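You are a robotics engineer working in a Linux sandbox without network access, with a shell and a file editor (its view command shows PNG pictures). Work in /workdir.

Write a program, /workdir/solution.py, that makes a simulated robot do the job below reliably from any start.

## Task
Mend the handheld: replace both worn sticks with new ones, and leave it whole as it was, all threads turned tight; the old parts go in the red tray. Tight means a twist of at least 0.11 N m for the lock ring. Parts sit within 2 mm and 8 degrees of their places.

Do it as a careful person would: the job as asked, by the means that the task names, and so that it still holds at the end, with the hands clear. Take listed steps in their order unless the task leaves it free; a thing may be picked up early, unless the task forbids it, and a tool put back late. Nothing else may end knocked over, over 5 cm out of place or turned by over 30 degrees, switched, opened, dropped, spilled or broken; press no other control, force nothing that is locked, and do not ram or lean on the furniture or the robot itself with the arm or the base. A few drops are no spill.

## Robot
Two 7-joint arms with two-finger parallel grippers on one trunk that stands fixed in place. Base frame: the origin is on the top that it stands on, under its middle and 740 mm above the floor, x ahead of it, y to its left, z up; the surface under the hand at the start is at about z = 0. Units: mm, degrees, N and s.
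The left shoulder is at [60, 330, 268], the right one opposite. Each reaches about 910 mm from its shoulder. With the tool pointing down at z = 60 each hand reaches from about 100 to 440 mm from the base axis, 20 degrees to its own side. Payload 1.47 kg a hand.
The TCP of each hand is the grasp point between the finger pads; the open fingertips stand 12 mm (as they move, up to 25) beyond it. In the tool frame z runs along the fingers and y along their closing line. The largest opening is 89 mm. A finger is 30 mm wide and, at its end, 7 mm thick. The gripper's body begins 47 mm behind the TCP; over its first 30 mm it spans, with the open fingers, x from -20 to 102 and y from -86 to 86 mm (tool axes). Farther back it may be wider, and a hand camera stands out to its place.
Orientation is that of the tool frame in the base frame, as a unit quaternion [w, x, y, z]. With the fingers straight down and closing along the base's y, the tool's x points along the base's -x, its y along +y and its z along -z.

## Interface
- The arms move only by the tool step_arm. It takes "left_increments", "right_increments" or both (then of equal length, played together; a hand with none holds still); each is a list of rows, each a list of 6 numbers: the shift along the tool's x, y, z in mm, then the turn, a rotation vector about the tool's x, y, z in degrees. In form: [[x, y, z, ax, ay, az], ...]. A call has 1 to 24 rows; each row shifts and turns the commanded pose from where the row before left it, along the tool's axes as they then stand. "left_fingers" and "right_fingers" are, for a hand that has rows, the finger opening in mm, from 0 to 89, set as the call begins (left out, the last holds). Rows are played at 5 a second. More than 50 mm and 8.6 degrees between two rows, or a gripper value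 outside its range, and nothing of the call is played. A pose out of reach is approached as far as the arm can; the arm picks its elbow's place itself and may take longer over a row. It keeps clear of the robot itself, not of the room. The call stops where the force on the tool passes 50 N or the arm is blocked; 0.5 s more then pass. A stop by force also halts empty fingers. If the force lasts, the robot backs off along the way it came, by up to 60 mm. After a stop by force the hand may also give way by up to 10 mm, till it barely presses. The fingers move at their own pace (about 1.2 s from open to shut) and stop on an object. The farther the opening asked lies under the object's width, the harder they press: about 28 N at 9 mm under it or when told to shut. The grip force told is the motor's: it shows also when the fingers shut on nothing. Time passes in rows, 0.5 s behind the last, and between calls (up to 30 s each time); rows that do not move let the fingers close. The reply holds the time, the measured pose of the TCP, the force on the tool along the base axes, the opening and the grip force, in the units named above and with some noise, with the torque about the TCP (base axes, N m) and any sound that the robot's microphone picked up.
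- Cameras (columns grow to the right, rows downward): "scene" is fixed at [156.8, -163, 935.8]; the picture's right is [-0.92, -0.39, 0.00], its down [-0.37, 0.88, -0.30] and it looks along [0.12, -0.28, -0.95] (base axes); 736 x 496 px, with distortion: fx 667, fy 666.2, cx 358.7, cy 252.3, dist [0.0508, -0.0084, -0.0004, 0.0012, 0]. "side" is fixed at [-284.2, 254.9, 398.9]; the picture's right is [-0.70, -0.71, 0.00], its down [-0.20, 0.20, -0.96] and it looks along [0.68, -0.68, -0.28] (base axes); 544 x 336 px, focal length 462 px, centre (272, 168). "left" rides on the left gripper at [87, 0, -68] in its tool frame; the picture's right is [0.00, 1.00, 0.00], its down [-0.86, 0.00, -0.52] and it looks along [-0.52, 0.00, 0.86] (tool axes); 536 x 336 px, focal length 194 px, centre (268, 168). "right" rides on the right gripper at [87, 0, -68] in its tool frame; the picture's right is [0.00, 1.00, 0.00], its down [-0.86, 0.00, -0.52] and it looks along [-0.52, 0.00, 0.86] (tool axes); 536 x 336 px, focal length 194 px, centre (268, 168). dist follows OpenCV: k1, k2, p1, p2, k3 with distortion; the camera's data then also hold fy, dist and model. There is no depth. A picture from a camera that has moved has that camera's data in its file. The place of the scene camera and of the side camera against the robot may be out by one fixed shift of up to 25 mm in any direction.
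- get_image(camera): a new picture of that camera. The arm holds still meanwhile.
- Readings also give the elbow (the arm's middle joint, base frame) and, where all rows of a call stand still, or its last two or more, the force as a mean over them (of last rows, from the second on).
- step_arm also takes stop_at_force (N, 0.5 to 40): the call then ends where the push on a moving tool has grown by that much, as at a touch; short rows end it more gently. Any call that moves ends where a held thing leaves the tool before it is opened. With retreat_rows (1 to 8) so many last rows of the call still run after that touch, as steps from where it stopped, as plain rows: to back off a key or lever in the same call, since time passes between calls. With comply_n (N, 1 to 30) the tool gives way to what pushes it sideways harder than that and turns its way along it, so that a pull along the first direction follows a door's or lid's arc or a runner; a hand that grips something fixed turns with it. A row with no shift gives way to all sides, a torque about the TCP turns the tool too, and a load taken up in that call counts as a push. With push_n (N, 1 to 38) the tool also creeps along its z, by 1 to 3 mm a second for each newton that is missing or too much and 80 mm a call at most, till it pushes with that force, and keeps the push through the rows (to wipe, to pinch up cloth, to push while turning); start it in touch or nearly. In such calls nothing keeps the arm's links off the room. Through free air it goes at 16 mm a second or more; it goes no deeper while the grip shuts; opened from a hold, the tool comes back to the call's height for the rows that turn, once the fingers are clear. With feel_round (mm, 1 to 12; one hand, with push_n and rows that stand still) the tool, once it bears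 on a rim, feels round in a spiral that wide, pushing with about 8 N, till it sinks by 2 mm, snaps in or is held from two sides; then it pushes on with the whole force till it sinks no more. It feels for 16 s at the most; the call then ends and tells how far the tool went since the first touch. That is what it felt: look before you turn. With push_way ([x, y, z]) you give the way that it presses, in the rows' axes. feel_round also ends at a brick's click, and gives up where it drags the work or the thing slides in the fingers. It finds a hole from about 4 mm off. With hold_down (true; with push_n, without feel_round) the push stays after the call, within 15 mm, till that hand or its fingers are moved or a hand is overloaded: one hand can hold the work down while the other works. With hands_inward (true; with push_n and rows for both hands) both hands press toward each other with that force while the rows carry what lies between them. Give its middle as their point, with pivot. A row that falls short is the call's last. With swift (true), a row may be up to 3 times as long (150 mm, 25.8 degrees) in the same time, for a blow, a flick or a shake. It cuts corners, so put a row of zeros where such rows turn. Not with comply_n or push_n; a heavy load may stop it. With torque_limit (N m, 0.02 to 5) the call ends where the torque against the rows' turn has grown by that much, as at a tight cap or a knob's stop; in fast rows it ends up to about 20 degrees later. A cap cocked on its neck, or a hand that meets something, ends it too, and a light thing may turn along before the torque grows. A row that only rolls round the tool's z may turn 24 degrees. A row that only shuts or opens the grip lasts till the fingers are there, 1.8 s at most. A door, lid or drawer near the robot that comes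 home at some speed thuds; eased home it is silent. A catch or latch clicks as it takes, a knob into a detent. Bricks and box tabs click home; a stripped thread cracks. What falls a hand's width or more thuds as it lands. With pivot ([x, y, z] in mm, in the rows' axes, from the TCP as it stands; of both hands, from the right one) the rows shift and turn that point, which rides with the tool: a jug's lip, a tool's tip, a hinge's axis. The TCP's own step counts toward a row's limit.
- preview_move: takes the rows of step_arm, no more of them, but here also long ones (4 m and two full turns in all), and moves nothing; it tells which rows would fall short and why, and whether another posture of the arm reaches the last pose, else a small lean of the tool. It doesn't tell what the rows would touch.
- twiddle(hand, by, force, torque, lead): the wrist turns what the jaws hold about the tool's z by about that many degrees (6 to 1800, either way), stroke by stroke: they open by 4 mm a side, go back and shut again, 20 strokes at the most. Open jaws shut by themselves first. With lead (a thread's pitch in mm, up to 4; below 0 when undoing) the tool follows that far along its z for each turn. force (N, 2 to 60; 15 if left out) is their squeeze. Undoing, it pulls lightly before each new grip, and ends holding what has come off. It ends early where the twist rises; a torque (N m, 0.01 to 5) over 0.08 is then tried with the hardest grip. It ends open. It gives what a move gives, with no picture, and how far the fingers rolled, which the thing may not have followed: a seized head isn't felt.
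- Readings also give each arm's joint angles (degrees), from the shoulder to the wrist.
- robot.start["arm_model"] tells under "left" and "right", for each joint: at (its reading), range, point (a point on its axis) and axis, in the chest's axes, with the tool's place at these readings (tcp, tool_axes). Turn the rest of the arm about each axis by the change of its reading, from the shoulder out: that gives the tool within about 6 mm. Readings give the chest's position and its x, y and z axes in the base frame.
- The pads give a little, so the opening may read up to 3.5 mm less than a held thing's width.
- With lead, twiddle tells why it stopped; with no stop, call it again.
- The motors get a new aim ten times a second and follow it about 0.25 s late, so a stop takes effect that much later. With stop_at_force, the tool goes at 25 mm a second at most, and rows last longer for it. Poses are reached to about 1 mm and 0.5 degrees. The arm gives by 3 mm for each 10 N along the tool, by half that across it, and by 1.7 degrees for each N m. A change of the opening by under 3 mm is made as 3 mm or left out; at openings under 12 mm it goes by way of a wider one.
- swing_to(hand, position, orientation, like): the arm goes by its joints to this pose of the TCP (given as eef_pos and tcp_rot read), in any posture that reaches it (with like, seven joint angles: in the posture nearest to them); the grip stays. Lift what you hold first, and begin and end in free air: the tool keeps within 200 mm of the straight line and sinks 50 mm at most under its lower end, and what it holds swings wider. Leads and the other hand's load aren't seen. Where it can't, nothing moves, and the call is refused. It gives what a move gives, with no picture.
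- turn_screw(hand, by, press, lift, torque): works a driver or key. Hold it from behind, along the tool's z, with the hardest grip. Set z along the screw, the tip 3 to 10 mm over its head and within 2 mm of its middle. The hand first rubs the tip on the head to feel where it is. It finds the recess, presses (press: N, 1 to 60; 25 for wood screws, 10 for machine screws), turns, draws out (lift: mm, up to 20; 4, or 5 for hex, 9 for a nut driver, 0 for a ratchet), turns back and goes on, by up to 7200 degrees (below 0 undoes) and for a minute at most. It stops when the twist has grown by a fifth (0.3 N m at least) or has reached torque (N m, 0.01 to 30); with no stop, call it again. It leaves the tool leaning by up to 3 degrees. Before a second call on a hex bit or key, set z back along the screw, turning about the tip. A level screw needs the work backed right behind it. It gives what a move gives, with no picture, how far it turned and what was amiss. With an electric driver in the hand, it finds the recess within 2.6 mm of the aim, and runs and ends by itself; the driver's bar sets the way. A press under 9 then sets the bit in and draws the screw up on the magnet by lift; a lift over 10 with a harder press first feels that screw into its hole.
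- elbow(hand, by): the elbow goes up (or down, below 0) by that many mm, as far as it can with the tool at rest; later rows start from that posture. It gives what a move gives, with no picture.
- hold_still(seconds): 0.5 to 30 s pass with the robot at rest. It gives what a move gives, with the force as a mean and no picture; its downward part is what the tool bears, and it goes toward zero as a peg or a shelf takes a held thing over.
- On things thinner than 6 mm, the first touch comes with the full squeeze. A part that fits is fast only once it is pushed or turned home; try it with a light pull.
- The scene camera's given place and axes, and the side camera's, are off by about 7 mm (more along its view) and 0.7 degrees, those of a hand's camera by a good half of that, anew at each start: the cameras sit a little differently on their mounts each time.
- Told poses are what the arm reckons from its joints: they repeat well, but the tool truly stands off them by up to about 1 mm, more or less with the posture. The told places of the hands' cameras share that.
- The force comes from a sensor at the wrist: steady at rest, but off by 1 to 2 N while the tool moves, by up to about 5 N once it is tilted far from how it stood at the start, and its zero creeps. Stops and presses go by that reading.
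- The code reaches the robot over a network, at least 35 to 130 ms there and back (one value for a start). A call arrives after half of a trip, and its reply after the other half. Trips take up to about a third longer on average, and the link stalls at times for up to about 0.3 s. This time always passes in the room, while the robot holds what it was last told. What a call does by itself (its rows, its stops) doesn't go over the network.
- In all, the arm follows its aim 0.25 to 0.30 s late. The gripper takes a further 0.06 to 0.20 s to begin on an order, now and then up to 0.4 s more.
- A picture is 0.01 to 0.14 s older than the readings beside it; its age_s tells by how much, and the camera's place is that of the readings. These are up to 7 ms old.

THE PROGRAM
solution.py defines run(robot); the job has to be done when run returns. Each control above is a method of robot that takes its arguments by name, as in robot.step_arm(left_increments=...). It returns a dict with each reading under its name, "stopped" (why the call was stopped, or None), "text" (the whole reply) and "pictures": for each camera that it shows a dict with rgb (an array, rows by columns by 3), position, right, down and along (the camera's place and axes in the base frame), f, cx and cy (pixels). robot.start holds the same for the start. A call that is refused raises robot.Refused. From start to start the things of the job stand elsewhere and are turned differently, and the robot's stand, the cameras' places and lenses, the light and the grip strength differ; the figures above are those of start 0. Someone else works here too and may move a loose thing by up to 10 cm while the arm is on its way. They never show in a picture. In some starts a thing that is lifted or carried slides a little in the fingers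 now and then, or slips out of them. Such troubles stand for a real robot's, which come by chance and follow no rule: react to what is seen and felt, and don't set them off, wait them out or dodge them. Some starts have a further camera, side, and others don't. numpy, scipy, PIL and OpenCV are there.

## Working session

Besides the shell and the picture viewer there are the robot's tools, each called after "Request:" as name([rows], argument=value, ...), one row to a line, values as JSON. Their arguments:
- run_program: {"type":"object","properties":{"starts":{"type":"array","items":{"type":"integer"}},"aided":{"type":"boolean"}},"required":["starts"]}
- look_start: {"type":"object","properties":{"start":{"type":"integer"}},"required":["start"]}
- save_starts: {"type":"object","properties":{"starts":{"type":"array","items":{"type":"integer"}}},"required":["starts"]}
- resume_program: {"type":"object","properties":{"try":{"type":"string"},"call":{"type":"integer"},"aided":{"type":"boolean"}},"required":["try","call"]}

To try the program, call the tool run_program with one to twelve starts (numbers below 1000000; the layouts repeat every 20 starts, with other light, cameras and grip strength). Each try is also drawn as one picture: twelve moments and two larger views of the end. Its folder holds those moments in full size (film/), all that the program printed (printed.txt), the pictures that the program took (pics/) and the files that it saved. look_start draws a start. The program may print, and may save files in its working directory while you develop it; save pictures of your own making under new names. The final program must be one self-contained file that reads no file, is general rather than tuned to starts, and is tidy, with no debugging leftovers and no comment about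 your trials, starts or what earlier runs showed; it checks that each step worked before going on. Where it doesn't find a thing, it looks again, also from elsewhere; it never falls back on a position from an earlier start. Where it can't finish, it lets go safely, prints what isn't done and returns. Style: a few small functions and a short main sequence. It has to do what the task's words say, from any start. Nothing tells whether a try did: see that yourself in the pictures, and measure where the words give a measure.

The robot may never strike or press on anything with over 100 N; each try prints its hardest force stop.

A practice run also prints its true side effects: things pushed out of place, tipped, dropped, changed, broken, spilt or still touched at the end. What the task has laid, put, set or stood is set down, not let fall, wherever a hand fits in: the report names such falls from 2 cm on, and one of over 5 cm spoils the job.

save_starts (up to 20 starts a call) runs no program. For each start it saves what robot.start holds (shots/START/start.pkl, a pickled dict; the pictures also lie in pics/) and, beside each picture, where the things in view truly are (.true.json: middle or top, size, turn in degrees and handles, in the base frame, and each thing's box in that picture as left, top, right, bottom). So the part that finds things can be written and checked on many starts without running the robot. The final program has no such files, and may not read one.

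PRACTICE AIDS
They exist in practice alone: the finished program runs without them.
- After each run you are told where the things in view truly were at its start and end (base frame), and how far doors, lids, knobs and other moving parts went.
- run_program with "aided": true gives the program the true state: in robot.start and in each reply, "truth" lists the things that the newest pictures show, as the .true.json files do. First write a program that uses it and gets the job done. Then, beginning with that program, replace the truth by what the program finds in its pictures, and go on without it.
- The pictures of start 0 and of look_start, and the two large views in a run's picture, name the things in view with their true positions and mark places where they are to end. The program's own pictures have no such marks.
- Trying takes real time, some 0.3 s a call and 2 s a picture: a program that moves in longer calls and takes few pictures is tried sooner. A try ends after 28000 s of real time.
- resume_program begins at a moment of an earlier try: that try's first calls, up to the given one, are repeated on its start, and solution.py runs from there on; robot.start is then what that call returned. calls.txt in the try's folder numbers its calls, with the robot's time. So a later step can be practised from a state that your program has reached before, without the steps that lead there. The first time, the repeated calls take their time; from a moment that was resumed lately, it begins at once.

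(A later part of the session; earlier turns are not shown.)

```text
truly, at the start (base frame, mm): new stick middle [344.0, -170.0, 22.0], turned -70.0 degrees; new stick middle [363.0, -220.0, 22.0], turned -70.0 degrees; lock ring middle [242.0, -221.0, 33.0], turned -90.0 degrees; lock ring middle [242.0, -389.0, 33.0], turned -90.0 degrees; worn stick middle [240.0, -221.0, 32.0], turned -90.0 degrees; worn stick middle [240.0, -389.0, 32.0], turned -90.0 degrees; red tray top [378.0, -414.0, 4.0], turned -91.0 degrees; drift logger middle [438.0, 52.0, 33.0], turned -90.0 degrees; blue plug middle [320.0, -55.0, 6.0], turned -180.0 degrees; red tray middle [378.0, -414.0, 9.0], turned -91.0 degrees; leaflet middle [568.0, -348.0, 133.0], turned -88.0 degrees; red plug middle [277.0, -55.0, 6.0], turned -180.0 degrees; green tray middle [355.0, -194.0, 6.0], turned -70.0 degrees; yellow plug middle [234.0, -55.0, 6.0], turned -180.0 degrees; wiring chart middle [586.0, 135.0, 133.0], turned -90.0 degrees; handheld middle [230.0, -305.0, 20.0], turned -90.0 degrees
truly, at the end (base frame, mm): new stick middle [239.0, -388.0, 32.0], turned -89.0 degrees; new stick middle [241.0, -220.0, 32.0], turned -90.0 degrees; lock ring middle [243.0, -221.0, 33.0], turned -91.0 degrees; lock ring middle [241.0, -389.0, 33.0], turned -89.0 degrees; worn stick middle [375.0, -440.0, 22.0], turned -131.0 degrees; worn stick middle [377.0, -390.0, 22.0], turned -88.0 degrees; red tray top [378.0, -414.0, 4.0], turned -91.0 degrees; handheld middle [230.0, -305.0, 20.0], turned -90.0 degrees; red tray middle [378.0, -414.0, 9.0], turned -91.0 degrees; green tray middle [355.0, -194.0, 6.0], turned -70.0 degrees; leaflet middle [568.0, -348.0, 133.0], turned -88.0 degrees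; stick jig middle [438.0, 218.0, 45.0], turned -90.0 degrees; yellow plug middle [234.0, -55.0, 6.0], turned -180.0 degrees; red plug middle [277.0, -55.0, 6.0], turned -180.0 degrees; green plug middle [191.0, -55.0, 6.0], turned -180.0 degrees; blue plug middle [320.0, -55.0, 6.0], turned -180.0 degrees
ew [-1.7  0.2 32. ]y-89t0 lock[ 0.3 -0.8 33. ]y-89t0
 486.1 #054 fit_ring  -> None | p=[ 240.7 -387.9   85.1] yaw=-243 w=55.7 fz=0.0 tq=-0.01 | new [-1.7 -0.1 32. ]y-89t0 lock[ 0.3 -1.1 33. ]y-89t0
Both sticks are replaced and both lock rings are tight.
 487.1 #054 let_go  -> None | p=[ 240.7 -387.8   85.2] yaw=-243 w=55.7 fz=-0.1 tq=-0.01 | new [-1.7 -0.2 32. ]y-89t0 lock[ 0.3 -1.2 33. ]y-89t0
                                                                                                                                                                                                                                                                                                                                                                                                                                                                                                                                                                                                                                                                                                                                                                                                                                                                                                                                                                                                                                                                                                                                                                                                                                                                                                                                                                                                                                                                                                                                                                                                                                                                                                                                                              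                                                                                                                                                                                                                                                                                                                                                                                                                      .

start 221: the program ran to its end; ended at 478 s after 330 calls; force stops 0; side effects: none; picture: runs/029_start221/film.png
truly, at the start (base frame, mm): new stick middle [347.0, -33.0, 22.0], turned -90.0 degrees; new stick middle [346.0, -87.0, 22.0], turned -90.0 degrees; lock ring middle [242.0, -121.0, 33.0], turned -90.0 degrees; lock ring middle [242.0, -289.0, 33.0], turned -90.0 degrees; worn stick middle [240.0, -121.0, 32.0], turned -90.0 degrees; worn stick middle [240.0, -289.0, 32.0], turned -90.0 degrees; red tray top [388.0, -269.0, 4.0], turned -80.0 degrees; drift logger middle [438.0, 152.0, 33.0], turned -90.0 degrees; green tray middle [348.0, -60.0, 6.0], turned -90.0 degrees; red tray middle [388.0, -269.0, 9.0], turned -80.0 degrees; handheld middle [230.0, -205.0, 20.0], turned -90.0 degrees; leaflet middle [550.0, -244.0, 133.0], turned -90.0 degrees; blue plug middle [320.0, 46.0, 6.0], turned -180.0 degrees; wiring chart middle [586.0, 235.0, 133.0], turned -90.0 degrees; red plug middle [277.0, 46.0, 6.0], turned -180.0 degrees; yellow plug middle [234.0, 46.0, 6.0], turned -180.0 degrees
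truly, at the end (base frame, mm): new stick middle [241.0, -121.0, 32.0], turned -91.0 degrees; new stick middle [240.0, -289.0, 32.0], turned -91.0 degrees; lock ring middle [243.0, -121.0, 33.0], turned -103.0 degrees; lock ring middle [241.0, -289.0, 33.0], turned -64.0 degrees; worn stick middle [391.0, -295.0, 22.0], turned -134.0 degrees; worn stick middle [382.0, -247.0, 22.0], turned -97.0 degrees; red tray top [388.0, -269.0, 4.0], turned -80.0 degrees; handheld middle [230.0, -205.0, 20.0], turned -90.0 degrees; red tray middle [388.0, -269.0, 9.0], turned -80.0 degrees; green tray middle [349.0, -60.0, 6.0], turned -91.0 degrees; leaflet middle [550.0, -244.0, 133.0], turned -90.0 degrees; stick jig middle [438.0, 318.0, 45.0], turned -90.0 degrees; drift logger middle [438.0, 152.0, 33.0], turned -90.0 degrees; yellow plug middle [234.0, 46.0, 6.0], turned -180.0 degrees; wiring chart middle [586.0, 235.0, 133.0], turned -90.0 degrees; red plug middle [277.0, 46.0, 6.0], turned -180.0 degrees
| new [-1.1  0.2 32. ]y-91t0 lock[-0.1  0.2 33. ]y-64t0
 476.0 #054 fit_ring  -> None | p=[ 241.6 -289.2   84.8] yaw=-212 w=55.5 fz=0.1 tq=0.01 | new [-1.6  0.2 32. ]y-91t0 lock[-0.6  0.2 33. ]y-64t0
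Both sticks are replaced and both lock rings are tight.
 476.9 #054 let_go  -> None | p=[ 241.7 -289.2   84.8] yaw=-212 w=55.5 fz=0.0 tq=0.01 | new [-1.7  0.2 32. ]y-91t0 lock[-0.7  0.2 33. ]y-64t0
                                                                                                                                                                                                                                                                                                                                                                                                                                                                                                                                                                                                                                                                                                                                                                                                                                                                                                                                                                                                                                                                                                                                                                                                                                                                                                                                                                                                                                                                                                                                                                                                                                                                                                                                                                                                                                                                                                                                                                                                                                                                                                                                                                                    .

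start 222: the program ran to its end; ended at 269 s after 190 calls; force stops 0; side effects: none; picture: runs/029_start222/film.png
truly, at the start (base frame, mm): new stick middle [352.0, -82.0, 22.0], turned -71.0 degrees; new stick middle [369.0, -133.0, 22.0], turned -71.0 degrees; lock ring middle [242.0, -121.0, 33.0], turned -90.0 degrees; lock ring middle [242.0, -289.0, 33.0], turned -90.0 degrees; worn stick middle [240.0, -121.0, 32.0], turned -90.0 degrees; worn stick middle [240.0, -289.0, 32.0], turned -90.0 degrees; red tray top [394.0, -251.0, 4.0], turned 149.0 degrees; green tray middle [362.0, -107.0, 6.0], turned -71.0 degrees; blue plug middle [320.0, 46.0, 6.0], turned -180.0 degrees; handheld middle [230.0, -205.0, 20.0], turned -90.0 degrees; red plug middle [277.0, 46.0, 6.0], turned -180.0 degrees; red tray middle [394.0, -251.0, 9.0], turned 149.0 degrees; drift logger middle [438.0, 152.0, 33.0], turned -90.0 degrees; yellow plug middle [234.0, 46.0, 6.0], turned -180.0 degrees; leaflet middle [584.0, -235.0, 133.0], turned -90.0 degrees; green plug middle [191.0, 46.0, 6.0], turned -180.0 degrees
truly, at the end (base frame, mm): new stick middle [352.0, -82.0, 22.0], turned -71.0 degrees; new stick middle [369.0, -133.0, 22.0], turned -71.0 degrees; lock ring middle [220.0, -33.0, 6.0], turned -119.0 degrees; lock ring middle [284.0, -19.0, 6.0], turned -51.0 degrees; worn stick middle [415.0, -266.0, 22.0], turned -127.0 degrees; worn stick middle [241.0, -277.0, 35.0], turned -121.0 degrees; red tray top [394.0, -251.0, 4.0], turned 149.0 degrees; handheld middle [230.0, -205.0, 20.0], turned -90.0 degrees; red tray middle [394.0, -251.0, 9.0], turned 149.0 degrees; green tray middle [362.0, -107.0, 6.0], turned -71.0 degrees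; stick jig middle [438.0, 318.0, 45.0], turned -90.0 degrees; leaflet middle [584.0, -235.0, 133.0], turned -90.0 degrees; drift logger middle [438.0, 152.0, 33.0], turned -90.0 degrees; yellow plug middle [234.0, 46.0, 6.0], turned -180.0 degrees; red plug middle [277.0, 46.0, 6.0], turned -180.0 degrees; wiring chart middle [586.0, 235.0, 133.0], turned -90.0 degrees
42.  -289.    85.8] yaw=-133 w=36.3 fz=-0.4 tq=0.01 | worn[-1. 12. 35.]y-121t59
bin_worn_stick: the fingers do not fit round the stick
Stopped: bin_worn_stick failed. Not done: bin_worn_stick (right), fit_new_stick (left), fit_new_stick (right), fit_ring (left), fit_ring (right)
 267.9 #038 let_go  -> None | p=[ 242.  -288.8   85.6] yaw=-133 w=36.3 fz=-0.2 tq=0.01 | worn[-1.  11.8 35. ]y-121t59
                                                                                                                                                                                                                                                                                                                                                                                                                                                                                                                                                                                                                                                                                                                                                                                                                                                                                                                                                                                                                                                                                                                                                                                                                                                                                                                                                                                                                                                                                                                                                                                                                                                                                             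                                                                                                                                                                                                                                                                                                                                                                                                                                                                                       .

start 223: the program ran to its end; ended at 480 s after 325 calls; force stops 0; side effects: none; picture: runs/029_start223/film.png
truly, at the start (base frame, mm): new stick middle [439.0, -237.0, 22.0], turned -96.0 degrees; new stick middle [434.0, -291.0, 22.0], turned -96.0 degrees; lock ring middle [292.0, -221.0, 33.0], turned -90.0 degrees; lock ring middle [292.0, -389.0, 33.0], turned -90.0 degrees; worn stick middle [290.0, -221.0, 32.0], turned -90.0 degrees; worn stick middle [290.0, -389.0, 32.0], turned -90.0 degrees; red tray top [418.0, -424.0, 4.0], turned 87.0 degrees; drift logger middle [488.0, 52.0, 33.0], turned -90.0 degrees; blue plug middle [370.0, -55.0, 6.0], turned -180.0 degrees; red plug middle [327.0, -55.0, 6.0], turned -180.0 degrees; red tray middle [418.0, -424.0, 9.0], turned 87.0 degrees; yellow plug middle [284.0, -55.0, 6.0], turned -180.0 degrees; green tray middle [438.0, -264.0, 6.0], turned -96.0 degrees; wiring chart middle [636.0, 135.0, 133.0], turned -90.0 degrees; green plug middle [241.0, -55.0, 6.0], turned -180.0 degrees; leaflet middle [619.0, -332.0, 133.0], turned -89.0 degrees
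truly, at the end (base frame, mm): new stick middle [291.0, -221.0, 32.0], turned -91.0 degrees; new stick middle [289.0, -390.0, 32.0], turned -90.0 degrees; lock ring middle [293.0, -221.0, 33.0], turned -96.0 degrees; lock ring middle [291.0, -389.0, 33.0], turned -90.0 degrees; worn stick middle [413.0, -451.0, 22.0], turned -135.0 degrees; worn stick middle [418.0, -401.0, 22.0], turned -95.0 degrees; red tray top [418.0, -424.0, 4.0], turned 87.0 degrees; handheld middle [280.0, -305.0, 20.0], turned -90.0 degrees; red tray middle [418.0, -424.0, 9.0], turned 87.0 degrees; green tray middle [438.0, -264.0, 6.0], turned -96.0 degrees; leaflet middle [619.0, -332.0, 133.0], turned -89.0 degrees; stick jig middle [488.0, 218.0, 45.0], turned -90.0 degrees; yellow plug middle [284.0, -55.0, 6.0], turned -180.0 degrees; red plug middle [327.0, -55.0, 6.0], turned -180.0 degrees; green plug middle [241.0, -55.0, 6.0], turned -180.0 degrees; blue plug middle [370.0, -55.0, 6.0], turned -180.0 degrees
new [-1.9 -0.3 32. ]y-90t0 lock[ 0.1  0.7 33. ]y-90t0
 477.8 #054 fit_ring  -> None | p=[ 291.  -389.8   85.4] yaw=-240 w=55.5 fz=0.4 tq=-0.01 | new [-2.  -0.2 32. ]y-90t0 lock[ 0.   0.8 33. ]y-90t0
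Both sticks are replaced and both lock rings are tight.
 478.6 #054 let_go  -> None | p=[ 291.  -389.7   85.4] yaw=-240 w=55.5 fz=0.4 tq=-0.02 | new [-2.  -0.3 32. ]y-90t0 lock[ 0.   0.7 33. ]y-90t0
                                                                                                                                                                                                                                                                                                                                                                                                                                                                                                                                                                                                                                                                                                                                                                                                                                                                                                                                                                                                                                                                                                                                                                                                                                                                                                                                                                                                                                                                                                                                                                                                                                                                                                                                                                                                                                                                                                                                                                                                                                                                                                                                                                                    .

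start 224: the program ran to its end; ended at 465 s after 329 calls; force stops 0; side effects: none; picture: runs/029_start224/film.png
truly, at the start (base frame, mm): new stick middle [369.0, -115.0, 22.0], turned -68.0 degrees; new stick middle [389.0, -165.0, 22.0], turned -68.0 degrees; lock ring middle [242.0, -121.0, 33.0], turned -90.0 degrees; lock ring middle [242.0, -289.0, 33.0], turned -90.0 degrees; worn stick middle [240.0, -121.0, 32.0], turned -90.0 degrees; worn stick middle [240.0, -289.0, 32.0], turned -90.0 degrees; red tray top [365.0, -293.0, 4.0], turned 26.0 degrees; red tray middle [365.0, -293.0, 9.0], turned 26.0 degrees; leaflet middle [564.0, -250.0, 133.0], turned -90.0 degrees; green tray middle [381.0, -140.0, 6.0], turned -68.0 degrees; handheld middle [230.0, -205.0, 20.0], turned -90.0 degrees; blue plug middle [320.0, 46.0, 6.0], turned -180.0 degrees; red plug middle [277.0, 46.0, 6.0], turned -180.0 degrees; drift logger middle [438.0, 152.0, 33.0], turned -90.0 degrees; yellow plug middle [234.0, 46.0, 6.0], turned -180.0 degrees; green plug middle [191.0, 46.0, 6.0], turned -180.0 degrees
truly, at the end (base frame, mm): new stick middle [241.0, -121.0, 32.0], turned -90.0 degrees; new stick middle [239.0, -289.0, 32.0], turned -90.0 degrees; lock ring middle [243.0, -121.0, 33.0], turned -66.0 degrees; lock ring middle [241.0, -289.0, 33.0], turned -89.0 degrees; worn stick middle [339.0, -305.0, 22.0], turned -137.0 degrees; worn stick middle [386.0, -284.0, 22.0], turned -100.0 degrees; red tray top [365.0, -293.0, 4.0], turned 26.0 degrees; handheld middle [230.0, -205.0, 20.0], turned -90.0 degrees; red tray middle [365.0, -293.0, 9.0], turned 26.0 degrees; green tray middle [381.0, -140.0, 6.0], turned -68.0 degrees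; leaflet middle [564.0, -250.0, 133.0], turned -90.0 degrees; stick jig middle [438.0, 318.0, 45.0], turned -90.0 degrees; drift logger middle [438.0, 152.0, 33.0], turned -90.0 degrees; yellow plug middle [234.0, 46.0, 6.0], turned -180.0 degrees; wiring chart middle [586.0, 235.0, 133.0], turned -90.0 degrees; red plug middle [277.0, 46.0, 6.0], turned -180.0 degrees
0 | new [-2.4  0.2 32. ]y-90t0 lock[-0.4  0.2 33. ]y-89t0
 463.2 #054 fit_ring  -> None | p=[ 241.4 -289.6   85.1] yaw=-212 w=55.7 fz=0.6 tq=0.0 | new [-2.4  0.6 32. ]y-90t0 lock[-0.4  0.6 33. ]y-89t0
Both sticks are replaced and both lock rings are tight.
 464.0 #054 let_go  -> None | p=[ 241.2 -289.7   85.1] yaw=-212 w=55.7 fz=0.7 tq=0.0 | new [-2.2  0.7 32. ]y-90t0 lock[-0.2  0.7 33. ]y-89t0
                                                                                                                                                                                                                                                                                                                                                                                                                                                                                                                                                                                                                                                                                                                                                                                                                                                                                                                                                                                                                                                                                                                                                                                                                                                                                                                                                                                                                                                                                                                                                                                                                                                                                             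                                                                                                                                                                                                                                                                                                                                                                                                                                                                                       .

start 225: the program ran to its end; ended at 492 s after 332 calls; force stops 0; side effects: none; picture: runs/029_start225/film.png
truly, at the start (base frame, mm): new stick middle [393.0, -100.0, 22.0], turned -81.0 degrees; new stick middle [401.0, -153.0, 22.0], turned -81.0 degrees; lock ring middle [292.0, -171.0, 33.0], turned -90.0 degrees; lock ring middle [292.0, -339.0, 33.0], turned -90.0 degrees; worn stick middle [290.0, -171.0, 32.0], turned -90.0 degrees; worn stick middle [290.0, -339.0, 32.0], turned -90.0 degrees; red tray top [416.0, -356.0, 4.0], turned -92.0 degrees; red tray middle [416.0, -356.0, 9.0], turned -92.0 degrees; handheld middle [280.0, -255.0, 20.0], turned -90.0 degrees; leaflet middle [587.0, -290.0, 133.0], turned -95.0 degrees; blue plug middle [370.0, -5.0, 6.0], turned -180.0 degrees; red plug middle [327.0, -5.0, 6.0], turned -180.0 degrees; green tray middle [399.0, -126.0, 6.0], turned -81.0 degrees; yellow plug middle [284.0, -5.0, 6.0], turned -180.0 degrees; drift logger middle [488.0, 102.0, 33.0], turned -90.0 degrees; green plug middle [241.0, -5.0, 6.0], turned -180.0 degrees
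truly, at the end (base frame, mm): new stick middle [291.0, -171.0, 32.0], turned -92.0 degrees; new stick middle [290.0, -340.0, 32.0], turned -90.0 degrees; lock ring middle [293.0, -171.0, 33.0], turned -81.0 degrees; lock ring middle [291.0, -339.0, 33.0], turned -64.0 degrees; worn stick middle [412.0, -383.0, 22.0], turned -134.0 degrees; worn stick middle [414.0, -334.0, 22.0], turned -97.0 degrees; red tray top [416.0, -356.0, 4.0], turned -92.0 degrees; handheld middle [280.0, -255.0, 20.0], turned -90.0 degrees; red tray middle [416.0, -356.0, 9.0], turned -92.0 degrees; green tray middle [403.0, -130.0, 6.0], turned -81.0 degrees; leaflet middle [587.0, -290.0, 133.0], turned -95.0 degrees; stick jig middle [488.0, 268.0, 45.0], turned -90.0 degrees; yellow plug middle [284.0, -5.0, 6.0], turned -180.0 degrees; red plug middle [327.0, -5.0, 6.0], turned -180.0 degrees; blue plug middle [370.0, -5.0, 6.0], turned -180.0 degrees; drift logger middle [488.0, 102.0, 33.0], turned -90.0 degrees
new [-1.4 -0.5 32. ]y-90t0 lock[-0.4  0.5 33. ]y-64t0
 489.5 #057 fit_ring  -> None | p=[ 292.  -339.1   84.8] yaw=-227 w=55.4 fz=-0.6 tq=0.03 | new [-2.  -0.9 32. ]y-90t0 lock[-1.   0.1 33. ]y-64t0
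Both sticks are replaced and both lock rings are tight.
 490.4 #057 let_go  -> None | p=[ 291.9 -339.    84.8] yaw=-227 w=55.4 fz=-0.7 tq=0.03 | new [-1.9 -1.  32. ]y-90t0 lock[-0.9  0.  33. ]y-64t0
                                                                                                                                                                                                                                                                                                                                                                                                                                                                                                                                                                                                                                                                                                                                                                                                                                                                                                                                                                                                                                                                                                                                                                                                                                                                                                                                                                                                                                                                                                                                                                                                                                                                                                                                                                                                                                                                                                                                                                                                                                                                                                                                                                                    .

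start 231: the program ran to its end; ended at 534 s after 351 calls; force stops 0; side effects: none; picture: runs/029_start231/film.png
truly, at the start (base frame, mm): new stick middle [295.0, -164.0, 22.0], turned -86.0 degrees; new stick middle [299.0, -218.0, 22.0], turned -86.0 degrees; lock ring middle [192.0, -221.0, 33.0], turned -90.0 degrees; lock ring middle [192.0, -389.0, 33.0], turned -90.0 degrees; worn stick middle [190.0, -221.0, 32.0], turned -90.0 degrees; worn stick middle [190.0, -389.0, 32.0], turned -90.0 degrees; red tray top [301.0, -410.0, 4.0], turned -90.0 degrees; leaflet middle [464.0, -340.0, 133.0], turned -88.0 degrees; drift logger middle [388.0, 52.0, 33.0], turned -90.0 degrees; wiring chart middle [536.0, 135.0, 133.0], turned -90.0 degrees; blue plug middle [270.0, -55.0, 6.0], turned -180.0 degrees; red plug middle [227.0, -55.0, 6.0], turned -180.0 degrees; green tray middle [299.0, -191.0, 6.0], turned -86.0 degrees; yellow plug middle [184.0, -55.0, 6.0], turned -180.0 degrees; stick jig middle [388.0, 218.0, 45.0], turned -90.0 degrees; green plug middle [141.0, -55.0, 6.0], turned -180.0 degrees
truly, at the end (base frame, mm): new stick middle [189.0, -390.0, 32.0], turned -89.0 degrees; new stick middle [191.0, -221.0, 32.0], turned -90.0 degrees; lock ring middle [193.0, -222.0, 33.0], turned -88.0 degrees; lock ring middle [192.0, -390.0, 33.0], turned -25.0 degrees; worn stick middle [298.0, -434.0, 22.0], turned -153.0 degrees; worn stick middle [299.0, -387.0, 22.0], turned -89.0 degrees; red tray top [301.0, -410.0, 4.0], turned -90.0 degrees; handheld middle [180.0, -305.0, 20.0], turned -90.0 degrees; red tray middle [301.0, -410.0, 9.0], turned -90.0 degrees; green tray middle [303.0, -196.0, 6.0], turned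 -87.0 degrees; leaflet middle [464.0, -340.0, 133.0], turned -88.0 degrees; stick jig middle [388.0, 218.0, 45.0], turned -90.0 degrees; yellow plug middle [184.0, -55.0, 6.0], turned -180.0 degrees; wiring chart middle [536.0, 135.0, 133.0], turned -90.0 degrees; red plug middle [227.0, -55.0, 6.0], turned -180.0 degrees; green plug middle [141.0, -55.0, 6.0], turned -180.0 degrees
0 | new [-2.7  0.  32. ]y-89t0 lock[ 0.3  0.  33. ]y-25t0
 531.5 #058 fit_ring  -> None | p=[ 191.5 -390.1   84.8] yaw=-250 w=55.5 fz=0.3 tq=0.0 | new [-2.5  0.1 32. ]y-89t0 lock[ 0.5  0.1 33. ]y-25t0
Both sticks are replaced and both lock rings are tight.
 532.4 #058 let_go  -> None | p=[ 191.7 -390.    84.8] yaw=-250 w=55.5 fz=0.2 tq=0.0 | new [-2.7  0.  32. ]y-89t0 lock[ 0.3  0.  33. ]y-25t0
                                                                                                                                                                                                                                                                                                                                                                                                                                                                                                                                                                                                                                                                                                                                                                                                                                                                                                                                                                                                                                                                                                                                                                                                                                                                                                                                                                                                                                                                                                                                                                                                                                                                               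                                                                                                                                                                                                                                                                                                                                                                                                                                                                                                     .
```

```bash
cd /workdir; for d in runs/029*; do echo "== $d"; grep -E "RAISED|!!|CRASH|wiggle|-> False|locate.*None \|" $d/printed.txt | cut -c1-200; done
```

```text
== runs/029_start10
== runs/029_start211
== runs/029_start216
== runs/029_start218
== runs/029_start219
 198.6 #024 .pick RAISED Setback('the stick is not in the fingers') | p=[ 241.4 -338.4   67.7] yaw=-148 w=4.8 fz=-0.2 tq=0.01 | worn[  4.6 -13.6  33. ]y-106t72
 198.6 #024 bin_worn_stick RAISED Setback('the stick is not in the fingers') | p=[ 241.4 -338.4   67.7] yaw=-148 w=4.8 fz=-0.2 tq=0.01 | worn[  4.6 -13.6  33. ]y-106t72
 215.9 #027 .pick RAISED Setback('the stick is not in the fingers') | p=[ 244.6 -339.7   71.4] yaw=-148 w=6.1 fz=12.0 tq=0.01 | worn[ 0.4 -8.3 36. ]y-85t52
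 215.9 #027 bin_worn_stick RAISED Setback('the stick is not in the fingers') | p=[ 244.6 -339.7   71.4] yaw=-148 w=6.1 fz=12.0 tq=0.01 | worn[ 0.4 -8.3 36. ]y-85t52
 232.7 #030 .pick RAISED Setback('the fingers do not fit round the stick') | p=[ 241.6 -339.    85.9] yaw=-148 w=36.3 fz=-0.2 tq=0.01 | worn[  3.4 -14.   55. ]y-144t88
 232.7 #030 bin_worn_stick RAISED Setback('the fingers do not fit round the stick') | p=[ 241.6 -339.    85.9] yaw=-148 w=36.3 fz=-0.2 tq=0.01 | worn[  3.4 -14.   55. ]y-144t88
 247.4 #033 .pick RAISED Setback('the fingers do not fit round the stick') | p=[ 241.8 -338.1   86.1] yaw=-148 w=36.3 fz=-0.2 tq=0.01 | worn[  3.2 -13.9  55. ]y-141t88
 247.4 #033 bin_worn_stick RAISED Setback('the fingers do not fit round the stick') | p=[ 241.8 -338.1   86.1] yaw=-148 w=36.3 fz=-0.2 tq=0.01 | worn[  3.2 -13.9  55. ]y-141t88
 262.5 #036 .pick RAISED Setback('the fingers do not fit round the stick') | p=[ 241.4 -339.1   85.3] yaw=-148 w=36.3 fz=-0.2 tq=-0.01 | worn[  3.6 -13.9  54. ]y-144t89
 262.5 #036 bin_worn_stick RAISED Setback('the fingers do not fit round the stick') | p=[ 241.4 -339.1   85.3] yaw=-148 w=36.3 fz=-0.2 tq=-0.01 | worn[  3.6 -13.9  54. ]y-144t89
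== runs/029_start220
== runs/029_start221
== runs/029_start222
 141.4 #013 ..!! stopped in row 4 (right hand): the held thing left the tool; the commanded pose is now the measured one [] | p=[ 243.8 -290.2   86.5] yaw=-92 w=29.4 fz=0.2 tq=0.01 | lock[-0.8 -1.8 37
 141.4 #013 .unscrew RAISED Setback('the lock ring is not in the fingers') | p=[ 243.8 -290.2   86.5] yaw=-92 w=29.4 fz=0.2 tq=0.01 | lock[-0.8 -1.8 37. ]y-49t6 worn[-2.8  1.2 32. ]y-90t0
 141.4 #013 take_off_ring RAISED Setback('the lock ring is not in the fingers') | p=[ 243.8 -290.2   86.5] yaw=-92 w=29.4 fz=0.2 tq=0.01 | lock[-0.8 -1.8 37. ]y-49t6 worn[-2.8  1.2 32. ]y-90t0
 214.2 #026 .pick RAISED Setback('the fingers do not fit round the stick') | p=[ 241.6 -288.2   85.6] yaw=-133 w=36.3 fz=-0.2 tq=0.01 | worn[-1.6  9.2 36. ]y-102t48
 214.2 #026 bin_worn_stick RAISED Setback('the fingers do not fit round the stick') | p=[ 241.6 -288.2   85.6] yaw=-133 w=36.3 fz=-0.2 tq=0.01 | worn[-1.6  9.2 36. ]y-102t48
 227.4 #029 .pick RAISED Setback('the fingers do not fit round the stick') | p=[ 241.9 -289.1   85.7] yaw=-132 w=36.3 fz=-0.2 tq=0.01 | worn[-1.9 11.1 36. ]y-102t49
 227.4 #029 bin_worn_stick RAISED Setback('the fingers do not fit round the stick') | p=[ 241.9 -289.1   85.7] yaw=-132 w=36.3 fz=-0.2 tq=0.01 | worn[-1.9 11.1 36. ]y-102t49
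 240.4 #032 .pick RAISED Setback('the fingers do not fit round the stick') | p=[ 241.  -288.5   86.3] yaw=-132 w=36.3 fz=0.0 tq=0.0 | worn[-1.  10.5 36. ]y-104t52
 240.4 #032 bin_worn_stick RAISED Setback('the fingers do not fit round the stick') | p=[ 241.  -288.5   86.3] yaw=-132 w=36.3 fz=0.0 tq=0.0 | worn[-1.  10.5 36. ]y-104t52
 253.8 #035 .pick RAISED Setback('the fingers do not fit round the stick') | p=[ 242.1 -288.5   85.6] yaw=-133 w=36.3 fz=-0.2 tq=0.0 | worn[-1.1 10.5 36. ]y-111t54
 253.8 #035 bin_worn_stick RAISED Setback('the fingers do not fit round the stick') | p=[ 242.1 -288.5   85.6] yaw=-133 w=36.3 fz=-0.2 tq=0.0 | worn[-1.1 10.5 36. ]y-111t54
 267.1 #038 .pick RAISED Setback('the fingers do not fit round the stick') | p=[ 242.  -289.    85.8] yaw=-133 w=36.3 fz=-0.4 tq=0.01 | worn[-1. 12. 35.]y-121t59
 267.1 #038 bin_worn_stick RAISED Setback('the fingers do not fit round the stick') | p=[ 242.  -289.    85.8] yaw=-133 w=36.3 fz=-0.4 tq=0.01 | worn[-1. 12. 35.]y-121t59
== runs/029_start223
== runs/029_start224
== runs/029_start225
 248.7 #039 ..locate stic -> None | p=[ 406.5 -155.8   85. ] yaw=-198 w=36.4 fz=-0.5 tq=0.03 | 
 250.8 #040 ..locate stic -> None | p=[ 419.7 -363.3   84.4] yaw=-230 w=36.4 fz=-0.4 tq=0.03 | worn[ -7.7 -19.7  22. ]y-134t0
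== runs/029_start231
 141.7 #013 ..!! None ["right hand out of reach, approached as far as the arm can: row 9 (row 9: the arm would meet the robot's body; short by 0.0 mm and 4.0 degrees)"] | p=[ 191.1 -389.8   54.9] yaw=
 141.7 #013 .unscrew RAISED Setback('a pose is out of reach') | p=[ 191.1 -389.8   54.9] yaw=-133 w=42.6 fz=3.3 tq=-0.02 | lock[-0.1 -0.2 36. ]y-59t0 worn[-2.1 -0.2 32. ]y-90t0
 141.7 #013 take_off_ring RAISED Setback('a pose is out of reach') | p=[ 191.1 -389.8   54.9] yaw=-133 w=42.6 fz=3.3 tq=-0.02 | lock[-0.1 -0.2 36. ]y-59t0 worn[-2.1 -0.2 32. ]y-90t0
 161.8 #015 ..!! None ["right hand out of reach, approached as far as the arm can: row 9 (row 9: the arm would meet the robot's body; short by 0.0 mm and 12.0 degrees)"] | p=[ 190.8 -389.7   53.6] yaw
 161.8 #015 .unscrew RAISED Setback('a pose is out of reach') | p=[ 190.8 -389.7   53.6] yaw=-127 w=42.9 fz=0.1 tq=0.0 | lock[ 0.2  0.7 36. ]y-23t0 worn[-0.8  0.7 32. ]y-90t0
 161.8 #015 take_off_ring RAISED Setback('a pose is out of reach') | p=[ 190.8 -389.7   53.6] yaw=-127 w=42.9 fz=0.1 tq=0.0 | lock[ 0.2  0.7 36. ]y-23t0 worn[-0.8  0.7 32. ]y-90t0
```

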